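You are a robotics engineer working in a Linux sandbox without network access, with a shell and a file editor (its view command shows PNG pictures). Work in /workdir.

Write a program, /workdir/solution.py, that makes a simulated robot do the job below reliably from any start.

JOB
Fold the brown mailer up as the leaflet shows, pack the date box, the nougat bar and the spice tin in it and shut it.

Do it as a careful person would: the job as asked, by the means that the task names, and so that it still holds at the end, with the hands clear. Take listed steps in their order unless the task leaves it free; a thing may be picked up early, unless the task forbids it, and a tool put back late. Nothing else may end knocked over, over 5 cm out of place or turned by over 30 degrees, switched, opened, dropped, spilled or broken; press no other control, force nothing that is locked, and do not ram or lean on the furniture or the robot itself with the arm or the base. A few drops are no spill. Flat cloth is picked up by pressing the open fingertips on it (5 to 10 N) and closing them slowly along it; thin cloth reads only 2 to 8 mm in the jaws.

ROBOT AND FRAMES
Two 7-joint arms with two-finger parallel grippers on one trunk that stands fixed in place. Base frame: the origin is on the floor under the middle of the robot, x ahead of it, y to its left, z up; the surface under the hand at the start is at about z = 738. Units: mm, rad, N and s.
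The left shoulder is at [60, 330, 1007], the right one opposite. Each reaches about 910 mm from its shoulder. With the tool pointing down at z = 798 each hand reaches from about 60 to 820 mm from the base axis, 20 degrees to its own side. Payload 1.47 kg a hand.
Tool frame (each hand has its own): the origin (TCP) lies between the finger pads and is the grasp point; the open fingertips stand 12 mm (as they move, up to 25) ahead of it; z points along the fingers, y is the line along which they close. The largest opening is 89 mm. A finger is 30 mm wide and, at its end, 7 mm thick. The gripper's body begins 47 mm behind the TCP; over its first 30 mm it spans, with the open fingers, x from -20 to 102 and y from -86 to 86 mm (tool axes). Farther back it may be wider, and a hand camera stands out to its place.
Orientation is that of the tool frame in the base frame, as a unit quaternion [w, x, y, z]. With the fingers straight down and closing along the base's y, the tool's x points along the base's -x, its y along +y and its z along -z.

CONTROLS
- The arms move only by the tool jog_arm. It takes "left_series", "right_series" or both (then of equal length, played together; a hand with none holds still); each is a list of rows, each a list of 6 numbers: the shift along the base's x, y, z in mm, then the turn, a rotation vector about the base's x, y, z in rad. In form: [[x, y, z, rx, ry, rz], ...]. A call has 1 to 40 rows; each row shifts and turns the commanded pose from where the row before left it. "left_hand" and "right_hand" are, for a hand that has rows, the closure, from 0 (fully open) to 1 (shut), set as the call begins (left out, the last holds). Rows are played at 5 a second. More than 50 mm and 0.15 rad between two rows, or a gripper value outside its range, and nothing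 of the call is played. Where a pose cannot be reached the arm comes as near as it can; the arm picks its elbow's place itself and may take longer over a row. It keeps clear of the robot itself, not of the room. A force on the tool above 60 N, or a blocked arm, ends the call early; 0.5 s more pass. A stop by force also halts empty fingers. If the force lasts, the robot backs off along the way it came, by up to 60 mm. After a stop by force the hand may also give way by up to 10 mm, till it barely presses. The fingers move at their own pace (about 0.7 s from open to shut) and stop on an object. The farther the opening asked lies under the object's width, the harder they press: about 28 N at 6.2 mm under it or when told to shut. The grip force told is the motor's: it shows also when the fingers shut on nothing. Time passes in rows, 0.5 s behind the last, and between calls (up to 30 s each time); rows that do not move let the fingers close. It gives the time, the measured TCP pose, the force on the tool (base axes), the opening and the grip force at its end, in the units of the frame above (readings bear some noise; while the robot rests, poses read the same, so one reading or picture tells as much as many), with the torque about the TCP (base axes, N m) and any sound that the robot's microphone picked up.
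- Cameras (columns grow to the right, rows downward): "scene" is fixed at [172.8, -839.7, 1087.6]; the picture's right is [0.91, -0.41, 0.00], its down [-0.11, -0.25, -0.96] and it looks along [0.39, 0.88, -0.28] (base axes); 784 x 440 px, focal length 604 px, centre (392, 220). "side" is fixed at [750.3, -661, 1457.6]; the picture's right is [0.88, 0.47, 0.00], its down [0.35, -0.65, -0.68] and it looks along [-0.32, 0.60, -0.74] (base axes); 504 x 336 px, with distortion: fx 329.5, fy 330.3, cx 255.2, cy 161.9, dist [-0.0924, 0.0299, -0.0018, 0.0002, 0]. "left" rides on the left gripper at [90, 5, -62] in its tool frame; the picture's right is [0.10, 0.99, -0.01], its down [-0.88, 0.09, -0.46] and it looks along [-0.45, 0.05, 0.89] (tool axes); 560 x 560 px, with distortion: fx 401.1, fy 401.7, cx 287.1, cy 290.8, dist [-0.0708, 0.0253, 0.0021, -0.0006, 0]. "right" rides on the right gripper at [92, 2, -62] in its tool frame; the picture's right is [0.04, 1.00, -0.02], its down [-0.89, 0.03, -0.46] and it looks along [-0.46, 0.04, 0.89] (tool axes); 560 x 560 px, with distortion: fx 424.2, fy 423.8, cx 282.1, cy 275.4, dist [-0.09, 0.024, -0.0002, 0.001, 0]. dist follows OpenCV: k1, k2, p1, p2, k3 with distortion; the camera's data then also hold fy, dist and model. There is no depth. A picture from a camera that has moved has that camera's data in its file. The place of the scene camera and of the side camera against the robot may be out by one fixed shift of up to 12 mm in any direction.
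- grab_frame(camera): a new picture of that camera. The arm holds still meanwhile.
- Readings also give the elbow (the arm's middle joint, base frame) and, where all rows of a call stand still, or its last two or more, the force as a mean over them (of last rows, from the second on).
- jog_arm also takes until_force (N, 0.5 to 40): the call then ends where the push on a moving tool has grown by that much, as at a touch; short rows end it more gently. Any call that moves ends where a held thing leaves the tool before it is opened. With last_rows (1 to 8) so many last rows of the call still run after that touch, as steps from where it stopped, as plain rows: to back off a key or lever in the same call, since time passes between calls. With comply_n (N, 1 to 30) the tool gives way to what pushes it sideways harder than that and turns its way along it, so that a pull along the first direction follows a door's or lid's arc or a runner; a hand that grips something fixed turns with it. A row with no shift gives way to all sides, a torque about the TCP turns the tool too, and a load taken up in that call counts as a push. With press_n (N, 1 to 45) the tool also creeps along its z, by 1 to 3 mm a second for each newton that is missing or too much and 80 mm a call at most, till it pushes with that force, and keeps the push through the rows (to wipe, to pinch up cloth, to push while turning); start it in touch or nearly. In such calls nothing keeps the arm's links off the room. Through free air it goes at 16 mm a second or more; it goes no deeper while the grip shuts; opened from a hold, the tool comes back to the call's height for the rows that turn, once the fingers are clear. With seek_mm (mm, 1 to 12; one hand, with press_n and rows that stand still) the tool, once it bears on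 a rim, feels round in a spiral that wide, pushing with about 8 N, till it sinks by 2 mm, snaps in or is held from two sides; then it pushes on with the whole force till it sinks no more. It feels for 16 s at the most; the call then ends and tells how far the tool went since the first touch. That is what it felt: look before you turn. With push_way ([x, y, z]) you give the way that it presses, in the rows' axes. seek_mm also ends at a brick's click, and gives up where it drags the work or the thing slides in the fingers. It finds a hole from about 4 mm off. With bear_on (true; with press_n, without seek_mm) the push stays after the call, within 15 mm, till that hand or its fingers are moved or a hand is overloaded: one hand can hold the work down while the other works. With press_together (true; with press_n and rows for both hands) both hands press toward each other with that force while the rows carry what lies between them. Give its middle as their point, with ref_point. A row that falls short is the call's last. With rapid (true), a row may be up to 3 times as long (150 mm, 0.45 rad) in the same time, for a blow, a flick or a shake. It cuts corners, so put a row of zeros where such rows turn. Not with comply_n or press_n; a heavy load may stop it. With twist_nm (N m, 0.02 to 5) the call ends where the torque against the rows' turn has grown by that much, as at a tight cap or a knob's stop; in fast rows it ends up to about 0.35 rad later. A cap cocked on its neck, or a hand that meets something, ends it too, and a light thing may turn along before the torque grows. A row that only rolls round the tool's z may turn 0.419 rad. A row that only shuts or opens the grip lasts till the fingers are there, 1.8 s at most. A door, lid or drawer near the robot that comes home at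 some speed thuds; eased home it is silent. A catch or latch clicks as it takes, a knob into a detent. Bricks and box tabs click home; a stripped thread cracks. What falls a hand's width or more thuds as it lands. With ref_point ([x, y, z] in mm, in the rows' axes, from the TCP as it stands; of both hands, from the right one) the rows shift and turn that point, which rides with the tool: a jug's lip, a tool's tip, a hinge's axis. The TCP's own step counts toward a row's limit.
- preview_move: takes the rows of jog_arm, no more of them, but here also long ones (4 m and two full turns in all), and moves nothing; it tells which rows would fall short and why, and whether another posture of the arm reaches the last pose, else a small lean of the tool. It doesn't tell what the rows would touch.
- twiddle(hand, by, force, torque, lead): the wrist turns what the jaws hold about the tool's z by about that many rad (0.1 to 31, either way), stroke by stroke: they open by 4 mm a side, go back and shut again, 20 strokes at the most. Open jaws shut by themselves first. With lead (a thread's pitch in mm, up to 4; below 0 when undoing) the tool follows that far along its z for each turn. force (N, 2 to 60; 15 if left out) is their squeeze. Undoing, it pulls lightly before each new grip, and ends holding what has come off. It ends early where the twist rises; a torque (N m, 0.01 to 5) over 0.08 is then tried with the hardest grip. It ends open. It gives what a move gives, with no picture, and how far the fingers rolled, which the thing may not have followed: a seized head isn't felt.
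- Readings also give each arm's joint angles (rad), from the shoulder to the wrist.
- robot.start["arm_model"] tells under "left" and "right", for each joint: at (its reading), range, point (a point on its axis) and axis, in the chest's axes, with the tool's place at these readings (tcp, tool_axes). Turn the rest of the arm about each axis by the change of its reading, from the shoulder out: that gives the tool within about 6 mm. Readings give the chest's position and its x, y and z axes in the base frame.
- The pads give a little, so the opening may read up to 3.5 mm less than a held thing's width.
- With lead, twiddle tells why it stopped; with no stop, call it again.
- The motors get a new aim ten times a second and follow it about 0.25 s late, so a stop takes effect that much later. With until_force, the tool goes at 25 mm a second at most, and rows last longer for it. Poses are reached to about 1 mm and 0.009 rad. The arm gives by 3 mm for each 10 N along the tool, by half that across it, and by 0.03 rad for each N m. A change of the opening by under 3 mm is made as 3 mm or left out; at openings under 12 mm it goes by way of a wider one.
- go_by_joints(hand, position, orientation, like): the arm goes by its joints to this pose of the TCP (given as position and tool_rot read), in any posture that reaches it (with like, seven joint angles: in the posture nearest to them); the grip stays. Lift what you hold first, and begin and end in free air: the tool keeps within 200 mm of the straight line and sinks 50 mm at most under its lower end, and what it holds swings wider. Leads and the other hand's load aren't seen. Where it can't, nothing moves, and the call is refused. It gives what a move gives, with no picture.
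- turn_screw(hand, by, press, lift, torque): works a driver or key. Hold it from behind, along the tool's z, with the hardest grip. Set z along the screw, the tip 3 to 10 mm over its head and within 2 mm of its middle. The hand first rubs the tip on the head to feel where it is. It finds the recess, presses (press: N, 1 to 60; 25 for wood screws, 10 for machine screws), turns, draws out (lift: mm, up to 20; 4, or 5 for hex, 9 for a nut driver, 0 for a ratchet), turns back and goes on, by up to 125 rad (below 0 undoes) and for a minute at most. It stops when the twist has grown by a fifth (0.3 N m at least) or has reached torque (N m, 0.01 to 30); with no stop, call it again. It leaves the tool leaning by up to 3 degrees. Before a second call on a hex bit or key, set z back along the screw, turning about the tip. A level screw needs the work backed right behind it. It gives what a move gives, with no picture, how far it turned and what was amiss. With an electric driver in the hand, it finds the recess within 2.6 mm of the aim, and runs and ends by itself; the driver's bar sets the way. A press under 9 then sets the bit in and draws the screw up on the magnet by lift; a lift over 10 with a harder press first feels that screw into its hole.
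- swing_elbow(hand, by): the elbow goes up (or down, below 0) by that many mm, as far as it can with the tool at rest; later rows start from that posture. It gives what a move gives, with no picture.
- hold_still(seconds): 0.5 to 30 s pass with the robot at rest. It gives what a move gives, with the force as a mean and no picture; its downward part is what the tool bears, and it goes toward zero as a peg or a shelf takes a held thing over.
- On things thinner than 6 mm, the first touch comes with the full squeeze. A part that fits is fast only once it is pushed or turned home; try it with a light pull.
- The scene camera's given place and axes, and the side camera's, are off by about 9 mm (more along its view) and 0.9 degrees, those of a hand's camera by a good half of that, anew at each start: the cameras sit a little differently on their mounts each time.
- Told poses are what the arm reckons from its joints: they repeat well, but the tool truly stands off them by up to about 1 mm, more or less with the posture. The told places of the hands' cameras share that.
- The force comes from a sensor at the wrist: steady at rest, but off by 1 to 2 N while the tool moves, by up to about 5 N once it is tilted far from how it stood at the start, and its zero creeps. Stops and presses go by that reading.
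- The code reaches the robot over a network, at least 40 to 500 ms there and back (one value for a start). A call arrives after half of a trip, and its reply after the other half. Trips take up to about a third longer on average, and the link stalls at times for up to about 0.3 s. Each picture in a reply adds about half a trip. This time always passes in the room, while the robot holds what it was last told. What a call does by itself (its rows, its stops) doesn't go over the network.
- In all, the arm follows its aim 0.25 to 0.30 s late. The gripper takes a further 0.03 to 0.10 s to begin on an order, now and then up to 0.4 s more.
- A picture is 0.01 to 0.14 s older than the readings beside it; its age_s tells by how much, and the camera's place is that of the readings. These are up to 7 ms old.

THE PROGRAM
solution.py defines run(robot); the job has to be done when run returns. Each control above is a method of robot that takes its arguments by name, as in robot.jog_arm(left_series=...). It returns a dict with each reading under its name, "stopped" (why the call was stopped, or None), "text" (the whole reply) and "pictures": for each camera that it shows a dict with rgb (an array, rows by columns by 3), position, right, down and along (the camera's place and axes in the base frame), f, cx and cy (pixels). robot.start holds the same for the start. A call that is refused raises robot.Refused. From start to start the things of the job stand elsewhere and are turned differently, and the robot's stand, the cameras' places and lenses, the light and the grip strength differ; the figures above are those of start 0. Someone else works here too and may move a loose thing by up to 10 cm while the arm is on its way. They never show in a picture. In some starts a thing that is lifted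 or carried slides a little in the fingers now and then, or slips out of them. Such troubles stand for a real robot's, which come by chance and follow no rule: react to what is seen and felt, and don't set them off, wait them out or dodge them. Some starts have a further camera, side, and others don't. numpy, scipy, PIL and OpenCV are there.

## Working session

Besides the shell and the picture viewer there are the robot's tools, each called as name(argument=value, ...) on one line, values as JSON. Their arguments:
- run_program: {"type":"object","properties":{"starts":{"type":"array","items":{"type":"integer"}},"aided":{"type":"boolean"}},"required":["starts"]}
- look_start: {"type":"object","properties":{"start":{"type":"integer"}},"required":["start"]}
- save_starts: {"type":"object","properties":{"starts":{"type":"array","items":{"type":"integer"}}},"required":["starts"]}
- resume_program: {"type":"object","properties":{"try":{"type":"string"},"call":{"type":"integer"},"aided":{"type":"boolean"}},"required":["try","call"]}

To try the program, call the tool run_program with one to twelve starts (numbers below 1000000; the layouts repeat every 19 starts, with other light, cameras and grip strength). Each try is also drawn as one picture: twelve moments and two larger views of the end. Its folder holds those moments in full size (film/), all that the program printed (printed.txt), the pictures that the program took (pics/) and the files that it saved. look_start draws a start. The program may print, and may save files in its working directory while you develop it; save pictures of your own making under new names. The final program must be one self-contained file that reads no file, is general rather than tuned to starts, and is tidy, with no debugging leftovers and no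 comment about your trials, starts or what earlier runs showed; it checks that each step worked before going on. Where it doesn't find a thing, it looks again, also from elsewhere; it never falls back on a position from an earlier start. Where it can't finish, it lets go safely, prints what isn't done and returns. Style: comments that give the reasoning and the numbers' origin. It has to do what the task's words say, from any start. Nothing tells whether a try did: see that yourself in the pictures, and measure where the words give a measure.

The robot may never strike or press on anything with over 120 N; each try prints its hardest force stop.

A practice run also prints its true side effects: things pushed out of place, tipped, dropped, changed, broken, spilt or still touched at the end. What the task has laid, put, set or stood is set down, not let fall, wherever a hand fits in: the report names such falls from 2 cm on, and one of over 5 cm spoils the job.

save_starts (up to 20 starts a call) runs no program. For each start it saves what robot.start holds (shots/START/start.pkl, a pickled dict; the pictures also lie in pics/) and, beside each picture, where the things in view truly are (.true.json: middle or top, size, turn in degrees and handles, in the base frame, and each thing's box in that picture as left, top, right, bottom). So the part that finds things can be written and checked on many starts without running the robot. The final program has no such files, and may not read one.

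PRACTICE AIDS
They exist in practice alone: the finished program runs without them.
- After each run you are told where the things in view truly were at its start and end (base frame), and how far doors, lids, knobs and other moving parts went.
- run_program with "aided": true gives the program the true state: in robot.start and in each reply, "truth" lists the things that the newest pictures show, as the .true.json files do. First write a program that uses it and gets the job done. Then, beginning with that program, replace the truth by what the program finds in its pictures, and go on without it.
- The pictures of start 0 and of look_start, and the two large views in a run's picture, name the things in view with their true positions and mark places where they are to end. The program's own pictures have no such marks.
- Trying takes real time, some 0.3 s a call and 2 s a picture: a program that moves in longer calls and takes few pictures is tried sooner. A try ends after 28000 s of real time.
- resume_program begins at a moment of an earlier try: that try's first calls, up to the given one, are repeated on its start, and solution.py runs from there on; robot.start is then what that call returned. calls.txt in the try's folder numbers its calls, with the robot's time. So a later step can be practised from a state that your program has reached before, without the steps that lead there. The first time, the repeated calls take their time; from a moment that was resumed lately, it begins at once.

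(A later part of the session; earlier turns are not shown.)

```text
truly, at the end (base frame, mm): brown mailer middle [503.0, 38.0, 734.0], turned 90.0 degrees; date box middle [477.0, 34.0, 744.0], turned -91.0 degrees; brown mailer inside top [499.0, 38.0, 735.0], turned 90.0 degrees; nougat bar middle [525.0, 38.0, 744.0], turned 89.0 degrees; spice tin middle [494.0, 34.0, 763.0], turned 22.0 degrees; brown mailer left wall top middle [503.0, -50.0, 792.0], turned to 91.4 degrees (shut 90.0, open 0.0); brown mailer right wall top middle [504.0, 126.0, 792.0], turned to 90.8 degrees (shut 90.0, open 0.0); brown mailer left front ear middle [535.0, -50.0, 762.0], turned to 89.5 degrees (shut 90.0, open 0.0); brown mailer left outer wall middle [503.0, -53.0, 763.0], turned to 89.5 degrees (shut 90.0, open 0.0); brown mailer right front ear middle [536.0, 125.0, 762.0], turned to 89.5 degrees (shut 90.0, open 0.0); brown mailer right outer wall middle [504.0, 129.0, 763.0], turned to 89.5 degrees (shut 90.0, open 0.0); brown mailer left lid wing middle [502.0, -41.0, 768.0], turned to 90.6 degrees (shut 90.0, open 0.0); brown mailer left inner wall middle [503.0, -46.0, 763.0], turned to 87.8 degrees (shut 90.0, open 0.0); brown mailer right inner wall middle [504.0, 122.0, 763.0], turned to 88.5 degrees (shut 90.0, open 0.0); brown mailer right lid wing middle [504.0, 117.0, 768.0], turned to 91.9 degrees (shut 90.0, open 0.0); brown mailer left back ear middle [472.0, -49.0, 761.0], turned to 89.5 degrees (shut 90.0, open 0.0)
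truly, parts that move: brown mailer left inner wall turns from 90 (shut) to 0 (open) degrees: 0 at the start, -0.1 to 109.2 on the way, 87.8 at the end; brown mailer left wall top turns from 90 (shut) to 0 (open) degrees: 0 at the start, -0.3 to 99.4 on the way, 91.4 at the end; brown mailer left outer wall turns from 90 (shut) to 0 (open) degrees: -0 at the start, -0 to 90.4 on the way, 89.5 at the end; brown mailer left front ear turns from 90 (shut) to 0 (open) degrees: -0 at the start, -0 to 153.2 on the way, 89.5 at the end; brown mailer left back ear turns from 90 (shut) to 0 (open) degrees: 0 at the start, 0 to 150.6 on the way, 89.5 at the end; brown mailer front wall turns from 90 (shut) to 0 (open) degrees: -0 at the start, -0 to 128.9 on the way, 89.3 at the end; brown mailer right inner wall turns from 90 (shut) to 0 (open) degrees: 0 at the start, 0 to 106.1 on the way, 88.5 at the end; brown mailer back wall turns from 90 (shut) to 0 (open) degrees: -0 at the start, -0 to 130.2 on the way, 91 at the end
Setback while trying to lift the lid's edge: stopped in row 8 (left hand): the force on the tool passed its limit at 60 N (the readings are from after the stop); the commanded pose is now the measured one
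The mailer is folded, packed and shut.

start 46: the program ran to its end; ended at 1292 s after 577 calls; force stops 0; side effects: none; picture: runs/066_start46/film.png
truly, at the start (base frame, mm): brown mailer middle [482.0, -111.0, 735.0], turned -39.0 degrees; date box middle [416.0, 316.0, 743.0], turned 2.0 degrees; brown mailer inside top [485.0, -108.0, 737.0], turned -39.0 degrees; nougat bar middle [715.0, -334.0, 742.0], turned -105.0 degrees; spice tin middle [360.0, -269.0, 743.0], turned -64.0 degrees; brown mailer left lid wing middle [512.0, 85.0, 735.0], turned to 0.0 degrees (shut 90.0, open 0.0); brown mailer left back ear middle [448.0, 25.0, 735.0], turned to 0.0 degrees (shut 90.0, open 0.0); brown mailer left wall top middle [364.0, -15.0, 735.0], turned to 0.0 degrees (shut 90.0, open 0.0); brown mailer left outer wall middle [389.0, -35.0, 735.0], turned to -0.0 degrees (shut 90.0, open 0.0); brown mailer left inner wall middle [339.0, 5.0, 735.0], turned to 0.0 degrees (shut 90.0, open 0.0); brown mailer lid middle [589.0, 20.0, 735.0], turned to -0.0 degrees (shut 90.0, open 0.0); brown mailer back wall middle [536.0, -45.0, 735.0], turned to -0.0 degrees (shut 90.0, open 0.0); brown mailer tuck flap middle [640.0, 82.0, 735.0], turned to -0.0 degrees (shut 90.0, open 0.0); brown mailer right front ear middle [516.0, -247.0, 735.0], turned to -0.0 degrees (shut 90.0, open 0.0); brown mailer front wall middle [429.0, -177.0, 735.0], turned to 0.0 degrees (shut 90.0, open 0.0); brown mailer left front ear middle [342.0, -106.0, 735.0], turned to -0.0 degrees (shut 90.0, open 0.0)
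truly, at the end (base frame, mm): brown mailer middle [518.0, 16.0, 735.0], turned 86.0 degrees; date box middle [491.0, 21.0, 746.0], turned 86.0 degrees; brown mailer inside top [514.0, 16.0, 737.0], turned 86.0 degrees; nougat bar middle [538.0, -3.0, 745.0], turned -93.0 degrees; spice tin middle [509.0, 17.0, 764.0], turned -38.0 degrees; brown mailer right wall top middle [524.0, 104.0, 793.0], turned to 86.1 degrees (shut 90.0, open 0.0); brown mailer left wall top middle [513.0, -71.0, 793.0], turned to 89.0 degrees (shut 90.0, open 0.0); brown mailer left front ear middle [544.0, -73.0, 763.0], turned to 89.5 degrees (shut 90.0, open 0.0); brown mailer right outer wall middle [524.0, 107.0, 764.0], turned to 89.5 degrees (shut 90.0, open 0.0); brown mailer left outer wall middle [512.0, -75.0, 764.0], turned to 89.5 degrees (shut 90.0, open 0.0); brown mailer right front ear middle [556.0, 102.0, 763.0], turned to 89.5 degrees (shut 90.0, open 0.0); brown mailer right inner wall middle [523.0, 100.0, 765.0], turned to 93.2 degrees (shut 90.0, open 0.0); brown mailer right lid wing middle [523.0, 96.0, 770.0], turned to 89.5 degrees (shut 90.0, open 0.0); brown mailer left lid wing middle [513.0, -63.0, 770.0], turned to 89.5 degrees (shut 90.0, open 0.0); brown mailer left inner wall middle [513.0, -68.0, 765.0], turned to 90.3 degrees (shut 90.0, open 0.0); brown mailer right back ear middle [493.0, 106.0, 762.0], turned to 89.5 degrees (shut 90.0, open 0.0)
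truly, parts that move: brown mailer left lid wing turns from 90 (shut) to 0 (open) degrees: 0 at the start, -0.1 to 150.8 on the way, 89.5 at the end; brown mailer left back ear turns from 90 (shut) to 0 (open) degrees: 0 at the start, 0 to 150.8 on the way, 89.5 at the end; brown mailer left wall top turns from 90 (shut) to 0 (open) degrees: 0 at the start, -0.3 to 96.1 on the way, 89 at the end; brown mailer left outer wall turns from 90 (shut) to 0 (open) degrees: -0 at the start, -0 to 90.1 on the way, 89.5 at the end; brown mailer left inner wall turns from 90 (shut) to 0 (open) degrees: 0 at the start, 0 to 110.1 on the way, 90.3 at the end; brown mailer lid turns from 90 (shut) to 0 (open) degrees: -0 at the start, -70 to 91.4 on the way, 91.4 at the end; brown mailer back wall turns from 90 (shut) to 0 (open) degrees: -0 at the start, -0 to 131.2 on the way, 90.3 at the end; brown mailer tuck flap turns from 90 (shut) to 0 (open) degrees: -0 at the start, -0 to 114.4 on the way, 88.2 at the end
The mailer is folded, packed and shut.

start 47: the program ran to its end; ended at 777 s after 304 calls; force stops 0; side effects: parcel right front ear is still touched; parcel right side is still touched; picture: runs/066_start47/film.png
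truly, at the start (base frame, mm): brown mailer middle [534.0, 62.0, 745.0], turned -148.0 degrees; date box middle [629.0, -299.0, 752.0], turned -144.0 degrees; brown mailer inside top [536.0, 58.0, 746.0], turned -148.0 degrees; nougat bar middle [401.0, 281.0, 752.0], turned -136.0 degrees; spice tin middle [453.0, -292.0, 752.0], turned 148.0 degrees; brown mailer front wall middle [488.0, 134.0, 745.0], turned to 0.0 degrees (shut 90.0, open 0.0); brown mailer left front ear middle [584.0, 193.0, 745.0], turned to -0.0 degrees (shut 90.0, open 0.0); brown mailer right front ear middle [394.0, 73.0, 745.0], turned to -0.0 degrees (shut 90.0, open 0.0); brown mailer right lid wing middle [540.0, -136.0, 745.0], turned to 0.0 degrees (shut 90.0, open 0.0); brown mailer left outer wall middle [635.0, 126.0, 745.0], turned to -0.0 degrees (shut 90.0, open 0.0); brown mailer left wall top middle [663.0, 143.0, 745.0], turned to 0.0 degrees (shut 90.0, open 0.0); brown mailer tuck flap middle [668.0, -149.0, 745.0], turned to -0.0 degrees (shut 90.0, open 0.0); brown mailer left inner wall middle [690.0, 160.0, 745.0], turned to 0.0 degrees (shut 90.0, open 0.0); brown mailer right outer wall middle [433.0, -3.0, 745.0], turned to -0.0 degrees (shut 90.0, open 0.0); brown mailer right back ear middle [484.0, -70.0, 745.0], turned to 0.0 degrees (shut 90.0, open 0.0); brown mailer lid middle [625.0, -82.0, 745.0], turned to -0.0 degrees (shut 90.0, open 0.0)
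truly, at the end (base frame, mm): brown mailer middle [558.0, 161.0, 846.0], turned 96.0 degrees; date box middle [629.0, -299.0, 752.0], turned -144.0 degrees; brown mailer inside top [554.0, 161.0, 847.0], turned 96.0 degrees; nougat bar middle [401.0, 281.0, 752.0], turned -136.0 degrees; spice tin middle [435.0, -319.0, 752.0], turned 102.0 degrees; brown mailer right front ear middle [579.0, 229.0, 916.0], turned to 87.2 degrees (shut 90.0, open 0.0); brown mailer right outer wall middle [545.0, 264.0, 906.0], turned to 16.5 degrees (shut 90.0, open 0.0); brown mailer right back ear middle [514.0, 226.0, 905.0], turned to 89.0 degrees (shut 90.0, open 0.0); brown mailer right wall top middle [541.0, 288.0, 927.0], turned to 1.0 degrees (shut 90.0, open 0.0); brown mailer right inner wall middle [537.0, 310.0, 949.0], turned to 1.1 degrees (shut 90.0, open 0.0); brown mailer right lid wing middle [474.0, 199.0, 982.0], turned to 0.0 degrees (shut 90.0, open 0.0); brown mailer front wall middle [612.0, 151.0, 880.0], turned to 85.8 degrees (shut 90.0, open 0.0); brown mailer back wall middle [498.0, 146.0, 864.0], turned to 87.9 degrees (shut 90.0, open 0.0); brown mailer lid middle [484.0, 109.0, 937.0], turned to -1.1 degrees (shut 90.0, open 0.0); brown mailer left inner wall middle [563.0, 73.0, 836.0], turned to 88.7 degrees (shut 90.0, open 0.0); brown mailer left wall top middle [560.0, 57.0, 860.0], turned to 90.6 degrees (shut 90.0, open 0.0)
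truly, parts that move: brown mailer front wall turns from 90 (shut) to 0 (open) degrees: 0 at the start, 0 to 126.6 on the way, 85.8 at the end; brown mailer left front ear turns from 90 (shut) to 0 (open) degrees: -0 at the start, -0 to 153.5 on the way, 89.5 at the end; brown mailer right front ear turns from 90 (shut) to 0 (open) degrees: -0 at the start, -0 to 152.6 on the way, 87.2 at the end; brown mailer right lid wing turns from 90 (shut) to 0 (open) degrees: 0 at the start, 0 to 0 on the way, 0 at the end; brown mailer left outer wall turns from 90 (shut) to 0 (open) degrees: -0 at the start, -0 to 90.3 on the way, 89.5 at the end; brown mailer left wall top turns from 90 (shut) to 0 (open) degrees: 0 at the start, -0.3 to 99.1 on the way, 90.6 at the end; brown mailer tuck flap turns from 90 (shut) to 0 (open) degrees: -0 at the start, -0.5 to 1.1 on the way, 1 at the end; brown mailer left inner wall turns from 90 (shut) to 0 (open) degrees: 0 at the start, 0 to 102.1 on the way, 88.7 at the end
Setback while trying to fold the left side wall: the mailer doesn't show as it should
Setback while trying to fold the left side wall: the mailer doesn't show as it should
Setback while trying to fold the left side wall: the mailer doesn't show as it should
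Setback while trying to fold the left side wall: the mailer doesn't show as it should
Not done: fold the left side wall; fold the tuck flap and the left wing; fold the right wing and lean the lid back; pack the date box; pack the nougat bar; pack the spice tin; shut the lid

start 49: the program ran to its end; ended at 1364 s after 638 calls; force stops 0; side effects: none; picture: runs/066_start49/film.png
truly, at the start (base frame, mm): brown mailer middle [479.0, 86.0, 740.0], turned -98.0 degrees; date box middle [677.0, 269.0, 747.0], turned -31.0 degrees; brown mailer inside top [483.0, 85.0, 741.0], turned -98.0 degrees; nougat bar middle [535.0, -165.0, 747.0], turned -145.0 degrees; spice tin middle [422.0, -286.0, 747.0], turned -60.0 degrees; brown mailer left front ear middle [411.0, 208.0, 740.0], turned to -0.0 degrees (shut 90.0, open 0.0); brown mailer front wall middle [395.0, 97.0, 740.0], turned to 0.0 degrees (shut 90.0, open 0.0); brown mailer left outer wall middle [495.0, 205.0, 740.0], turned to -0.0 degrees (shut 90.0, open 0.0); brown mailer left wall top middle [500.0, 237.0, 740.0], turned to 0.0 degrees (shut 90.0, open 0.0); brown mailer left inner wall middle [504.0, 268.0, 740.0], turned to 0.0 degrees (shut 90.0, open 0.0); brown mailer left back ear middle [578.0, 186.0, 740.0], turned to 0.0 degrees (shut 90.0, open 0.0); brown mailer back wall middle [564.0, 74.0, 740.0], turned to -0.0 degrees (shut 90.0, open 0.0); brown mailer right front ear middle [381.0, -14.0, 740.0], turned to -0.0 degrees (shut 90.0, open 0.0); brown mailer right outer wall middle [463.0, -33.0, 740.0], turned to -0.0 degrees (shut 90.0, open 0.0); brown mailer right inner wall middle [455.0, -97.0, 740.0], turned to 0.0 degrees (shut 90.0, open 0.0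); brown mailer right wall top middle [459.0, -65.0, 740.0], turned to 0.0 degrees (shut 90.0, open 0.0)
truly, at the end (base frame, mm): brown mailer middle [502.0, 19.0, 740.0], turned 87.0 degrees; date box middle [474.0, 23.0, 750.0], turned -94.0 degrees; brown mailer inside top [498.0, 19.0, 741.0], turned 87.0 degrees; nougat bar middle [522.0, 17.0, 750.0], turned -93.0 degrees; spice tin middle [490.0, 16.0, 768.0], turned -62.0 degrees; brown mailer right wall top middle [506.0, 106.0, 798.0], turned to 89.3 degrees (shut 90.0, open 0.0); brown mailer left wall top middle [498.0, -69.0, 798.0], turned to 88.6 degrees (shut 90.0, open 0.0); brown mailer left front ear middle [530.0, -70.0, 768.0], turned to 89.5 degrees (shut 90.0, open 0.0); brown mailer right outer wall middle [506.0, 110.0, 769.0], turned to 89.5 degrees (shut 90.0, open 0.0); brown mailer right front ear middle [538.0, 105.0, 768.0], turned to 89.5 degrees (shut 90.0, open 0.0); brown mailer left outer wall middle [498.0, -72.0, 769.0], turned to 89.5 degrees (shut 90.0, open 0.0); brown mailer right inner wall middle [506.0, 103.0, 769.0], turned to 90.0 degrees (shut 90.0, open 0.0); brown mailer right lid wing middle [505.0, 98.0, 774.0], turned to 91.4 degrees (shut 90.0, open 0.0); brown mailer left lid wing middle [498.0, -61.0, 774.0], turned to 88.9 degrees (shut 90.0, open 0.0); brown mailer left inner wall middle [498.0, -65.0, 769.0], turned to 90.7 degrees (shut 90.0, open 0.0); brown mailer right back ear middle [475.0, 108.0, 767.0], turned to 89.5 degrees (shut 90.0, open 0.0)
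truly, parts that move: brown mailer left front ear turns from 90 (shut) to 0 (open) degrees: -0 at the start, -0 to 153.7 on the way, 89.5 at the end; brown mailer front wall turns from 90 (shut) to 0 (open) degrees: 0 at the start, 0 to 123.6 on the way, 89.2 at the end; brown mailer left outer wall turns from 90 (shut) to 0 (open) degrees: -0 at the start, -0 to 90.4 on the way, 89.5 at the end; brown mailer left wall top turns from 90 (shut) to 0 (open) degrees: 0 at the start, -0.3 to 99.4 on the way, 88.6 at the end; brown mailer left inner wall turns from 90 (shut) to 0 (open) degrees: 0 at the start, -0.1 to 108.6 on the way, 90.7 at the end; brown mailer left back ear turns from 90 (shut) to 0 (open) degrees: 0 at the start, 0 to 151.4 on the way, 89.5 at the end; brown mailer back wall turns from 90 (shut) to 0 (open) degrees: -0 at the start, -0 to 129.6 on the way, 91.2 at the end; brown mailer right front ear turns from 90 (shut) to 0 (open) degrees: -0 at the start, -0 to 155 on the way, 89.5 at the end
The mailer is folded, packed and shut.

start 50: the program ran to its end; ended at 1355 s after 682 calls; force stops 1, the hardest at 62 N; side effects: none; picture: runs/066_start50/film.png
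truly, at the start (base frame, mm): brown mailer middle [449.0, 134.0, 746.0], turned -53.0 degrees; date box middle [570.0, -274.0, 753.0], turned -21.0 degrees; brown mailer inside top [453.0, 136.0, 747.0], turned -53.0 degrees; nougat bar middle [515.0, 407.0, 753.0], turned 7.0 degrees; spice tin middle [489.0, -147.0, 753.0], turned -41.0 degrees; brown mailer left outer wall middle [377.0, 229.0, 746.0], turned to -0.0 degrees (shut 90.0, open 0.0); brown mailer left wall top middle [357.0, 255.0, 746.0], turned to 0.0 degrees (shut 90.0, open 0.0); brown mailer left back ear middle [448.0, 274.0, 746.0], turned to 0.0 degrees (shut 90.0, open 0.0); brown mailer left inner wall middle [337.0, 280.0, 746.0], turned to 0.0 degrees (shut 90.0, open 0.0); brown mailer left front ear middle [314.0, 172.0, 746.0], turned to -0.0 degrees (shut 90.0, open 0.0); brown mailer back wall middle [517.0, 186.0, 746.0], turned to -0.0 degrees (shut 90.0, open 0.0); brown mailer left lid wing middle [523.0, 317.0, 746.0], turned to 0.0 degrees (shut 90.0, open 0.0); brown mailer front wall middle [382.0, 82.0, 746.0], turned to 0.0 degrees (shut 90.0, open 0.0); brown mailer right front ear middle [451.0, -7.0, 746.0], turned to -0.0 degrees (shut 90.0, open 0.0); brown mailer lid middle [584.0, 237.0, 746.0], turned to -0.0 degrees (shut 90.0, open 0.0); brown mailer right wall top middle [542.0, 13.0, 746.0], turned to 0.0 degrees (shut 90.0, open 0.0)
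truly, at the end (base frame, mm): brown mailer middle [574.0, 12.0, 746.0], turned 85.0 degrees; date box middle [544.0, 15.0, 756.0], turned 84.0 degrees; brown mailer inside top [570.0, 12.0, 747.0], turned 85.0 degrees; nougat bar middle [582.0, -7.0, 756.0], turned 84.0 degrees; spice tin middle [545.0, 12.0, 774.0], turned -116.0 degrees; brown mailer left wall top middle [567.0, -75.0, 804.0], turned to 90.1 degrees (shut 90.0, open 0.0); brown mailer right wall top middle [582.0, 99.0, 804.0], turned to 88.9 degrees (shut 90.0, open 0.0); brown mailer left outer wall middle [567.0, -79.0, 775.0], turned to 89.5 degrees (shut 90.0, open 0.0); brown mailer right back ear middle [551.0, 102.0, 773.0], turned to 89.5 degrees (shut 90.0, open 0.0); brown mailer right outer wall middle [582.0, 103.0, 775.0], turned to 89.5 degrees (shut 90.0, open 0.0); brown mailer left lid wing middle [567.0, -67.0, 780.0], turned to 89.4 degrees (shut 90.0, open 0.0); brown mailer left inner wall middle [567.0, -72.0, 775.0], turned to 89.2 degrees (shut 90.0, open 0.0); brown mailer left back ear middle [536.0, -73.0, 773.0], turned to 89.5 degrees (shut 90.0, open 0.0); brown mailer left front ear middle [599.0, -78.0, 774.0], turned to 89.5 degrees (shut 90.0, open 0.0); brown mailer right lid wing middle [580.0, 91.0, 780.0], turned to 90.1 degrees (shut 90.0, open 0.0); brown mailer right inner wall middle [581.0, 96.0, 775.0], turned to 90.4 degrees (shut 90.0, open 0.0)
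truly, parts that move: brown mailer left outer wall turns from 90 (shut) to 0 (open) degrees: -0 at the start, -0 to 90.4 on the way, 89.5 at the end; brown mailer left wall top turns from 90 (shut) to 0 (open) degrees: 0 at the start, -0.3 to 99.5 on the way, 90.1 at the end; brown mailer left back ear turns from 90 (shut) to 0 (open) degrees: 0 at the start, 0 to 150.4 on the way, 89.5 at the end; brown mailer left inner wall turns from 90 (shut) to 0 (open) degrees: 0 at the start, 0 to 109.3 on the way, 89.2 at the end; brown mailer left front ear turns from 90 (shut) to 0 (open) degrees: -0 at the start, -0 to 153.4 on the way, 89.5 at the end; brown mailer back wall turns from 90 (shut) to 0 (open) degrees: -0 at the start, -0 to 130.5 on the way, 91 at the end; brown mailer left lid wing turns from 90 (shut) to 0 (open) degrees: 0 at the start, -0.1 to 151.1 on the way, 89.4 at the end; brown mailer front wall turns from 90 (shut) to 0 (open) degrees: 0 at the start, 0 to 128.3 on the way, 89.3 at the end
Setback while trying to shut the lid: stopped in row 9 (right hand): the force on the tool passed its limit at 62 N (the readings are from after the stop); the commanded pose is now the measured one
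The mailer is folded, packed and shut.

start 54: the program ran to its end; ended at 1296 s after 623 calls; force stops 0; side effects: none; picture: runs/066_start54/film.png
truly, at the start (base frame, mm): brown mailer middle [548.0, -117.0, 739.0], turned 22.0 degrees; date box middle [401.0, 227.0, 747.0], turned 89.0 degrees; brown mailer inside top [547.0, -114.0, 741.0], turned 22.0 degrees; nougat bar middle [719.0, -332.0, 746.0], turned 38.0 degrees; spice tin middle [439.0, -344.0, 747.0], turned -80.0 degrees; brown mailer left lid wing middle [392.0, 3.0, 739.0], turned to 0.0 degrees (shut 90.0, open 0.0); brown mailer left front ear middle [475.0, -237.0, 739.0], turned to -0.0 degrees (shut 90.0, open 0.0); brown mailer lid middle [485.0, 40.0, 739.0], turned to -0.0 degrees (shut 90.0, open 0.0); brown mailer left back ear middle [413.0, -81.0, 739.0], turned to 0.0 degrees (shut 90.0, open 0.0); brown mailer tuck flap middle [456.0, 114.0, 739.0], turned to -0.0 degrees (shut 90.0, open 0.0); brown mailer left inner wall middle [377.0, -186.0, 739.0], turned to 0.0 degrees (shut 90.0, open 0.0); brown mailer left wall top middle [407.0, -174.0, 739.0], turned to 0.0 degrees (shut 90.0, open 0.0); brown mailer back wall middle [517.0, -38.0, 739.0], turned to -0.0 degrees (shut 90.0, open 0.0); brown mailer left outer wall middle [437.0, -162.0, 739.0], turned to -0.0 degrees (shut 90.0, open 0.0); brown mailer front wall middle [580.0, -197.0, 739.0], turned to 0.0 degrees (shut 90.0, open 0.0); brown mailer right lid wing middle [579.0, 78.0, 739.0], turned to 0.0 degrees (shut 90.0, open 0.0)
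truly, at the end (base frame, mm): brown mailer middle [504.0, 17.0, 739.0], turned 87.0 degrees; date box middle [477.0, 22.0, 750.0], turned 86.0 degrees; brown mailer inside top [500.0, 17.0, 741.0], turned 87.0 degrees; nougat bar middle [522.0, 19.0, 749.0], turned 88.0 degrees; spice tin middle [493.0, 17.0, 768.0], turned -82.0 degrees; brown mailer right wall top middle [508.0, 105.0, 797.0], turned to 89.5 degrees (shut 90.0, open 0.0); brown mailer left wall top middle [499.0, -71.0, 797.0], turned to 90.3 degrees (shut 90.0, open 0.0); brown mailer left front ear middle [531.0, -72.0, 767.0], turned to 89.5 degrees (shut 90.0, open 0.0); brown mailer right outer wall middle [508.0, 108.0, 768.0], turned to 89.5 degrees (shut 90.0, open 0.0); brown mailer left outer wall middle [499.0, -74.0, 768.0], turned to 89.5 degrees (shut 90.0, open 0.0); brown mailer right front ear middle [540.0, 103.0, 767.0], turned to 89.5 degrees (shut 90.0, open 0.0); brown mailer left lid wing middle [499.0, -62.0, 774.0], turned to 90.6 degrees (shut 90.0, open 0.0); brown mailer right inner wall middle [508.0, 101.0, 769.0], turned to 89.8 degrees (shut 90.0, open 0.0); brown mailer left inner wall middle [500.0, -67.0, 769.0], turned to 89.0 degrees (shut 90.0, open 0.0); brown mailer right lid wing middle [507.0, 96.0, 774.0], turned to 90.3 degrees (shut 90.0, open 0.0); brown mailer right back ear middle [477.0, 106.0, 766.0], turned to 89.5 degrees (shut 90.0, open 0.0)
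truly, parts that move: brown mailer left lid wing turns from 90 (shut) to 0 (open) degrees: 0 at the start, -0.3 to 152.8 on the way, 90.6 at the end; brown mailer left front ear turns from 90 (shut) to 0 (open) degrees: -0 at the start, -0 to 154.3 on the way, 89.5 at the end; brown mailer lid turns from 90 (shut) to 0 (open) degrees: -0 at the start, -70.2 to 91.2 on the way, 91.2 at the end; brown mailer left back ear turns from 90 (shut) to 0 (open) degrees: 0 at the start, 0 to 153.6 on the way, 89.5 at the end; brown mailer tuck flap turns from 90 (shut) to 0 (open) degrees: -0 at the start, -0 to 115.6 on the way, 88.3 at the end; brown mailer left inner wall turns from 90 (shut) to 0 (open) degrees: 0 at the start, -0.1 to 105 on the way, 89 at the end; brown mailer left wall top turns from 90 (shut) to 0 (open) degrees: 0 at the start, -0.4 to 97.9 on the way, 90.3 at the end; brown mailer back wall turns from 90 (shut) to 0 (open) degrees: -0 at the start, -0 to 132.1 on the way, 90 at the end
The mailer is folded, packed and shut.

start 56: the program ran to its end; ended at 402 s after 217 calls; force stops 0; side effects: none; picture: runs/066_start56/film.png
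truly, at the start (base frame, mm): brown mailer middle [476.0, -28.0, 750.0], turned -84.0 degrees; date box middle [698.0, 354.0, 758.0], turned -34.0 degrees; brown mailer inside top [480.0, -28.0, 752.0], turned -84.0 degrees; nougat bar middle [491.0, -304.0, 757.0], turned -77.0 degrees; spice tin middle [816.0, -224.0, 757.0], turned -133.0 degrees; brown mailer left inner wall middle [456.0, 155.0, 750.0], turned to 0.0 degrees (shut 90.0, open 0.0); brown mailer left wall top middle [460.0, 123.0, 750.0], turned to 0.0 degrees (shut 90.0, open 0.0); brown mailer left outer wall middle [463.0, 91.0, 750.0], turned to -0.0 degrees (shut 90.0, open 0.0); brown mailer left front ear middle [380.0, 74.0, 750.0], turned to -0.0 degrees (shut 90.0, open 0.0); brown mailer left back ear middle [548.0, 93.0, 750.0], turned to 0.0 degrees (shut 90.0, open 0.0); brown mailer right front ear middle [405.0, -149.0, 750.0], turned to -0.0 degrees (shut 90.0, open 0.0); brown mailer right wall top middle [493.0, -179.0, 750.0], turned to 0.0 degrees (shut 90.0, open 0.0); brown mailer right inner wall middle [497.0, -211.0, 750.0], turned to 0.0 degrees (shut 90.0, open 0.0); brown mailer right outer wall middle [490.0, -147.0, 750.0], turned to -0.0 degrees (shut 90.0, open 0.0); brown mailer front wall middle [392.0, -37.0, 750.0], turned to 0.0 degrees (shut 90.0, open 0.0); brown mailer left lid wing middle [635.0, 91.0, 750.0], turned to 0.0 degrees (shut 90.0, open 0.0)
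truly, at the end (base frame, mm): brown mailer middle [502.0, 3.0, 750.0], turned 82.0 degrees; date box middle [698.0, 354.0, 758.0], turned -34.0 degrees; brown mailer inside top [498.0, 4.0, 752.0], turned 82.0 degrees; nougat bar middle [490.0, -339.0, 757.0], turned 0.0 degrees; spice tin middle [711.0, -258.0, 757.0], turned -88.0 degrees; brown mailer right inner wall middle [527.0, 186.0, 750.0], turned to -0.0 degrees (shut 90.0, open 0.0); brown mailer right wall top middle [523.0, 154.0, 750.0], turned to 0.0 degrees (shut 90.0, open 0.0); brown mailer left inner wall middle [477.0, -179.0, 750.0], turned to -0.0 degrees (shut 90.0, open 0.0); brown mailer left wall top middle [481.0, -147.0, 750.0], turned to 0.0 degrees (shut 90.0, open 0.0); brown mailer left front ear middle [570.0, -119.0, 750.0], turned to 0.0 degrees (shut 90.0, open 0.0); brown mailer right outer wall middle [518.0, 122.0, 750.0], turned to 0.0 degrees (shut 90.0, open 0.0); brown mailer left outer wall middle [485.0, -115.0, 750.0], turned to 0.1 degrees (shut 90.0, open 0.0); brown mailer right front ear middle [601.0, 103.0, 750.0], turned to 0.1 degrees (shut 90.0, open 0.0); brown mailer right back ear middle [434.0, 126.0, 750.0], turned to 0.0 degrees (shut 90.0, open 0.0); brown mailer left back ear middle [403.0, -96.0, 750.0], turned to 0.2 degrees (shut 90.0, open 0.0); brown mailer front wall middle [586.0, -8.0, 750.0], turned to 0.0 degrees (shut 90.0, open 0.0)
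truly, parts that move: brown mailer left inner wall turns from 90 (shut) to 0 (open) degrees: 0 at the start, 0 to 0 on the way, -0 at the end; brown mailer left wall top turns from 90 (shut) to 0 (open) degrees: 0 at the start, 0 to 0 on the way, 0 at the end; brown mailer left outer wall turns from 90 (shut) to 0 (open) degrees: -0 at the start, -0 to 0.1 on the way, 0.1 at the end; brown mailer left front ear turns from 90 (shut) to 0 (open) degrees: -0 at the start, -0 to -0 on the way, 0 at the end; brown mailer left back ear turns from 90 (shut) to 0 (open) degrees: 0 at the start, 0 to 0.2 on the way, 0.2 at the end; brown mailer right front ear turns from 90 (shut) to 0 (open) degrees: -0 at the start, -0 to 0.1 on the way, 0.1 at the end; brown mailer right wall top turns from 90 (shut) to 0 (open) degrees: 0 at the start, 0 to 0 on the way, 0 at the end; brown mailer right inner wall turns from 90 (shut) to 0 (open) degrees: 0 at the start, 0 to 0 on the way, -0 at the end
Setback while trying to lift the front wall's edge: the front crease isn't bent far enough
Setback while trying to lift the front wall's edge: the front crease isn't bent far enough
Setback while trying to lift the front wall's edge: the front crease isn't bent far enough
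Setback while trying to lift the front wall's edge: the front crease isn't bent far enough
Not done: lift the front wall's edge; lift the lid's edge; fold up the front and the back wall; fold in the right ears; fold in the left ears; raise the left outer wall; fold the right side wall; fold the left side wall; fold the tuck flap and the left wing; fold the right wing and lean the lid back; pack the date box; pack the nougat bar; pack the spice tin; shut the lid
```

```bash
cd /workdir && ls && wc -l src/* && dev/sm 066 160 | head -120
```

```text
dev
pics
runs
shots
solution.py
src
start0
tmp
  168 src/a_model.py
  231 src/b_vision.py
  189 src/c_hands.py
  128 src/d_bench.py
  354 src/e_goods.py
  435 src/f_fold.py
  200 src/g_run.py
 1705 total
--- /workdir/runs/066_start38/log.txt
== 0 find the things (try 0) call 0 t0
@21 calib [0.6 -5.8 -3.1 0.5 -0.0 -0.2] [1.1 0.2 -10.5 -0.1 0.2 0.0] [528.0 -81.8 738.5 12.8]  sh[0.90] 
== 1 lay the blank out (try 0) call 21 t46
== 2 measure the blank (try 0) call 127 t230
@140 calib [0.3 -1.7 -5.6 -0.0 -0.1 -0.1] [1.6 -0.3 -10.7 -0.0 0.3 0.1] [520.8 0.7 738.6 90.1]  sh[0.77] 
== 3 lift the front wall's edge (try 0) call 140 t260
@143 look [520.3 0.8 738.6 90.1]  sh[0.80 0.80] 
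@147 look [520.7 0.2 738.6 90.1]  sh[0.58 0.58 0.58 0.58] 
@153 look [514.6 1.3 738.6 88.0]  sh[0.47 0.58 0.47 0.58] 
## Setback while trying to lift the front wall's edge: the front crease isn't bent far enough
== 3 lift the front wall's edge (try 1) call 157 t306
@160 look [516.5 0.6 738.6 88.3]  sh[0.76 0.76] 
@164 look [516.5 0.2 738.6 88.3]  sh[0.56 0.56 0.56 0.56] 
@170 look [509.4 1.4 738.6 85.8]  sh[0.47 0.57 0.47 0.57] 
## Setback while trying to lift the front wall's edge: the front crease isn't bent far enough
== 3 lift the front wall's edge (try 2) call 174 t350
@177 look [510.8 1.5 738.6 85.8]  sh[0.74 0.74] 
@181 look [510.6 0.8 738.6 85.8]  sh[0.56 0.56 0.56 0.56] 
@187 look [506.5 2.0 738.6 84.2]  sh[0.48 0.56 0.48 0.56] 
## Setback while trying to lift the front wall's edge: the front crease isn't bent far enough
== 3 lift the front wall's edge (try 3) call 191 t394
@194 look [507.1 2.8 738.6 84.4]  sh[0.74 0.74] 
@198 look [507.1 1.9 738.6 84.4]  sh[0.53 0.53 0.53 0.53] 
@204 look [501.1 3.1 738.6 82.4]  sh[0.47 0.56 0.47 0.56] 
## Setback while trying to lift the front wall's edge: the front crease isn't bent far enough
## Not done: lift the front wall's edge; lift the lid's edge; fold up the front and the back wall; fold in the right ears; fold in the left ears; raise the left
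## end t438 real 446 cpu 14
--- /workdir/runs/066_start41/log.txt
== 0 find the things (try 0) call 0 t0
@21 calib [-3.8 -4.5 -0.8 -0.0 0.5 0.2] [-6.6 6.2 -15.9 0.2 0.2 0.3] [509.4 -16.4 737.1 78.4]  sh[0.72] 
== 1 lay the blank out (try 0) call 21 t40
## Setback while trying to lay the blank out: the grip is too slack for carrying
== 1 lay the blank out (try 1) call 104 t151
== 2 measure the blank (try 0) call 189 t259
@202 calib [-4.2 -4.8 -0.9 0.0 0.4 0.3] [-7.1 6.1 -16.2 0.2 0.1 0.4] [520.2 -0.8 737.4 89.6]  sh[0.71] 
== 3 lift the front wall's edge (try 0) call 202 t288
@205 look [520.1 -0.3 737.4 89.6]  sh[0.71 0.71] 
@209 look [519.8 -0.8 737.4 89.6]  sh[0.52 0.52 0.52 0.52] 
@215 look [516.3 -0.4 737.4 88.5]  sh[0.52 0.51 0.51 0.51] F=27
== 4 lift the lid's edge (try 0) call 218 t328
@220 look [518.4 0.9 737.4 89.1]  sh[0.69 0.69] F=26
@224 look [517.9 0.0 737.4 89.2]  sh[0.55 0.56 0.55 0.56] F=26
@231 look [516.8 0.1 737.4 87.2]  sh[0.57 0.57 0.56 0.57] F=26 B=16
== 5 fold up the front and the back wall (try 0) call 234 t367
@236 look [517.2 0.0 737.4 87.7]  sh[0.67 0.67] F=27 B=16
@240 look [517.3 -0.3 737.4 87.7]  sh[0.67 0.68 0.67 0.68] F=28 B=16
@247 look [514.3 -0.2 737.4 86.9]  sh[0.69 0.70 0.69 0.70] F=74 B=15
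@249 look [514.3 -0.4 737.4 86.9]  sh[0.71 0.72 0.71 0.72] F=74 B=16
@256 look [515.6 0.2 737.4 87.4]  sh[0.78 0.78 0.78 0.78] F=74 B=74
== 6 fold in the right ears (try 0) call 259 t467
@261 look [516.2 1.0 737.4 87.6]  sh[0.88 0.88] F=74 B=74
@265 look [516.5 -0.1 737.4 87.6]  sh[0.82 0.81 0.82 0.81] F=74 B=73
@272 look [515.9 0.2 737.4 87.3]  sh[0.68 0.83 0.68 0.83] F=71 B=73 RFE=96
@274 look [516.0 0.2 737.4 87.3]  sh[0.83 0.82 0.83 0.82] F=71 B=73 RFE=96
@281 look [516.2 0.1 737.4 87.4]  sh[0.56 0.83 0.56 0.83] F=71 B=70 RFE=96 RBE=92
== 7 fold in the left ears (try 0) call 284 t543
@286 look [515.7 0.9 737.4 87.5]  sh[0.77 0.77] F=71 B=71 RFE=96 RBE=92
@290 look [516.6 1.3 737.4 87.7]  sh[0.83 0.82 0.83 0.82] F=71 B=70 RFE=96 RBE=92
@297 look [516.6 1.4 737.4 87.8]  sh[0.80 0.81 0.80 0.81] F=72 B=70 LFE=94 RFE=96 RBE=92
@299 look [516.4 1.6 737.4 87.7]  sh[0.82 0.79 0.82 0.79] F=72 B=70 LFE=94 LBE=4 RFE=96 RBE=92
@306 look [516.6 1.7 737.4 87.8]  sh[0.79 0.79 0.79 0.79] F=72 B=71 LFE=94 LBE=94 RFE=96 RBE=92
== 8 raise the left outer wall (try 0) call 309 t620
@311 look [515.5 0.9 737.4 87.6]  sh[0.79 0.82 0.79 0.82] F=72 B=71 LFE=94 LBE=94 RFE=96 RBE=92
@321 look [515.1 2.1 737.4 87.8]  sh[0.77 0.77] F=87 B=85
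@323 look [515.2 2.4 737.4 87.8]  sh[0.77 0.77 0.77 0.77] F=87 B=85
@334 look [515.0 -0.5 737.4 87.4]  sh[0.66 0.79 0.66 0.79] F=75 B=73 LO=40
== 9 fold the right side wall (try 0) call 334 t673
@336 look [515.2 -0.7 737.4 87.4]  sh[0.80 0.80 0.80 0.80] F=75 B=73 LO=40
@346 look [514.1 -1.2 737.4 87.8]  sh[0.72 0.72] F=82 B=84 LO=40
@350 look [515.0 7.5 737.4 88.1]  sh[0.70 0.67 0.70 0.67] F=74 B=73 LO=40
@360 look [515.2 8.1 737.4 88.2]  sh[0.74 0.74] F=89 B=87 LO=40
@364 look [516.3 16.0 737.4 88.3]  sh[0.70 0.66 0.70 0.66] F=74 B=73 LO=40
@374 look [516.3 15.7 737.4 88.4]  sh[0.72 0.72] F=84 B=83 LO=40
@378 look [517.2 23.7 737.4 88.5]  sh[0.70 0.64 0.70 0.64] F=74 B=73 LO=40
@388 look [516.8 24.1 737.4 88.5]  sh[0.75 0.75] F=88 B=87 LO=40
@390 look [516.7 24.2 737.4 88.5]  sh[0.74 0.75 0.74 0.75] F=88 B=87 LO=40
 405 lock_inner_wall:1381 t782 L[88.5 -1.0 3.8]F[0 -2 13]w3.1/25 R[-87.4 34.5 28.6]F[0 -0 -0]w13.3/0 heard: click, click
== 10 fold the left side wall (try 0) call 412 t795
@414 look [517.3 35.0 737.4 90.4]  sh[0.59 0.58] F=89 B=89 LO=40
@418 look [516.5 37.4 737.4 90.2]  sh[0.41 0.56 0.41 0.56] F=89 B=89 LO=28
 432 lock_inner_wall:1381 t837 L[87.8 33.8 25.8]F[-1 -1 -0]w13.3/0.4 R[-88.5 -3.4 7.7]F[0 0 14]w9.8/27 heard: click, click
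== 11 fold the tuck flap and the left wing (try 0) call 439 t849
@441 look [515.7 35.8 737.4 89.9]  sh[0.78 0.78] F=89 B=89
@446 look [514.1 35.6 737.4 90.2]  sh[0.67 0.77 0.67 0.77] F=89 B=89 T=4
@455 look [517.0 34.7 737.4 90.9]  sh[0.74 0.74 0.74 0.74] F=89 B=89 T=56
@457 look [514.7 34.5 737.4 90.5]  sh[0.71 0.71 0.71 0.71] F=89 B=89 T=56
@471 look [513.5 33.2 737.4 90.4]  sh[0.59 0.64 0.59 0.64] F=89 B=89 T=56 LW=94
== 12 fold the right wing and lean the lid back (try 0) call 474 t940
@476 look [512.6 33.4 737.4 90.8]  sh[0.91 0.91] F=89 B=89 T=56 LW=94
@481 look [510.9 33.1 737.4 90.4]  sh[0.60 0.60 0.60 0.60] F=89 B=89 T=56 LW=94
@496 look [510.5 35.1 737.4 90.7]  sh[0.54 0.59 0.54 0.59] F=89 B=89 T=56 LW=94 RW=86
@498 look [510.7 36.1 737.4 90.7]  sh[0.80 0.80 0.80 0.80] F=89 B=89 T=56 LW=94 RW=86
@508 look [510.8 36.0 737.4 90.6]  sh[0.71 0.71 0.71 0.71] F=89 B=89 L=-38 T=56 LW=94 RW=86
== 13 pack the date box (try 0) call 511 t1037
@572 look [509.9 35.2 737.4 90.3]  sh[0.71 0.71] F=89 B=89 L=-38 T=56 LW=94 RW=86
@575 look [510.0 35.7 737.4 90.2]  sh[0.51 0.51] F=89 B=89 L=-38 T=56 LW=94 RW=86
@584 look [511.3 35.7 737.4 90.7]  sh[0.76 0.76] F=89 B=89 L=-38 T=56 LW=94 RW=86
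@592 look [507.5 35.4 737.4 90.3]  sh[0.75 0.75] F=89 B=89 L=-38 T=56 LW=94 RW=86
== 14 pack the nougat bar (try 0) call 594 t1145
@649 look [507.4 37.1 737.4 90.3]  sh[0.85 0.85] F=89 B=89 L=-38 T=56 LW=94 RW=86
@652 look [507.6 37.0 737.4 90.1]  sh[0.67 0.67] F=89 B=89 L=-38 T=56 LW=94 RW=86
@661 look [508.0 36.9 737.4 90.7]  sh[0.74 0.74] F=89 B=89 L=-38 T=56 LW=94 RW=86
== 15 pack the spice tin (try 0) call 663 t1231
@673 look [507.0 35.2 737.4 90.3]  sh[0.75 0.75] F=89 B=89 L=-38 T=56 LW=94 RW=86
@676 look [506.1 35.7 737.4 89.9]  sh[0.75 0.75] F=89 B=89 L=-38 T=56 LW=94 RW=86
@684 look [507.3 35.7 737.4 90.3]  sh[0.74 0.74] F=89 B=89 L=-38 T=56 LW=94 RW=86
== 16 shut the lid (try 0) call 686 t1270
@688 look [506.9 36.8 737.4 90.2]  sh[0.84 0.84 0.84 0.84] F=89 B=89 L=-38 T=56 LW=94 RW=86
@692 look [506.9 35.9 737.4 90.0]  sh[0.84 0.84 0.84 0.84] F=89 B=89 L=-38 T=56 LW=94 RW=86
@713 look [506.5 36.8 737.4 90.1]  sh[0.87 0.87 0.87 0.87] F=89 B=89 LW=94 RW=86
## The mailer is folded, packed and shut.
## end t1350 real 1691 cpu 29
--- /workdir/runs/066_start44/log.txt
== 0 find the things (try 0) call 0 t0
@21 calib [6.4 -1.0 23.6 0.4 0.4 -0.1] [-2.7 1.7 1.0 0.7 0.5 0.2] [457.7 -198.9 732.4 255.6]  sh[0.77] 
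== 1 lay the blank out (try 0) call 21 t43
== 2 measure the blank (try 0) call 199 t332
@212 calib [5.7 2.7 21.8 -0.0 0.3 -0.1] [-3.4 3.8 0.2 0.5 0.4 0.2] [520.9 -0.2 732.2 90.1]  sh[0.73] 
== 3 lift the front wall's edge (try 0) call 212 t360
```

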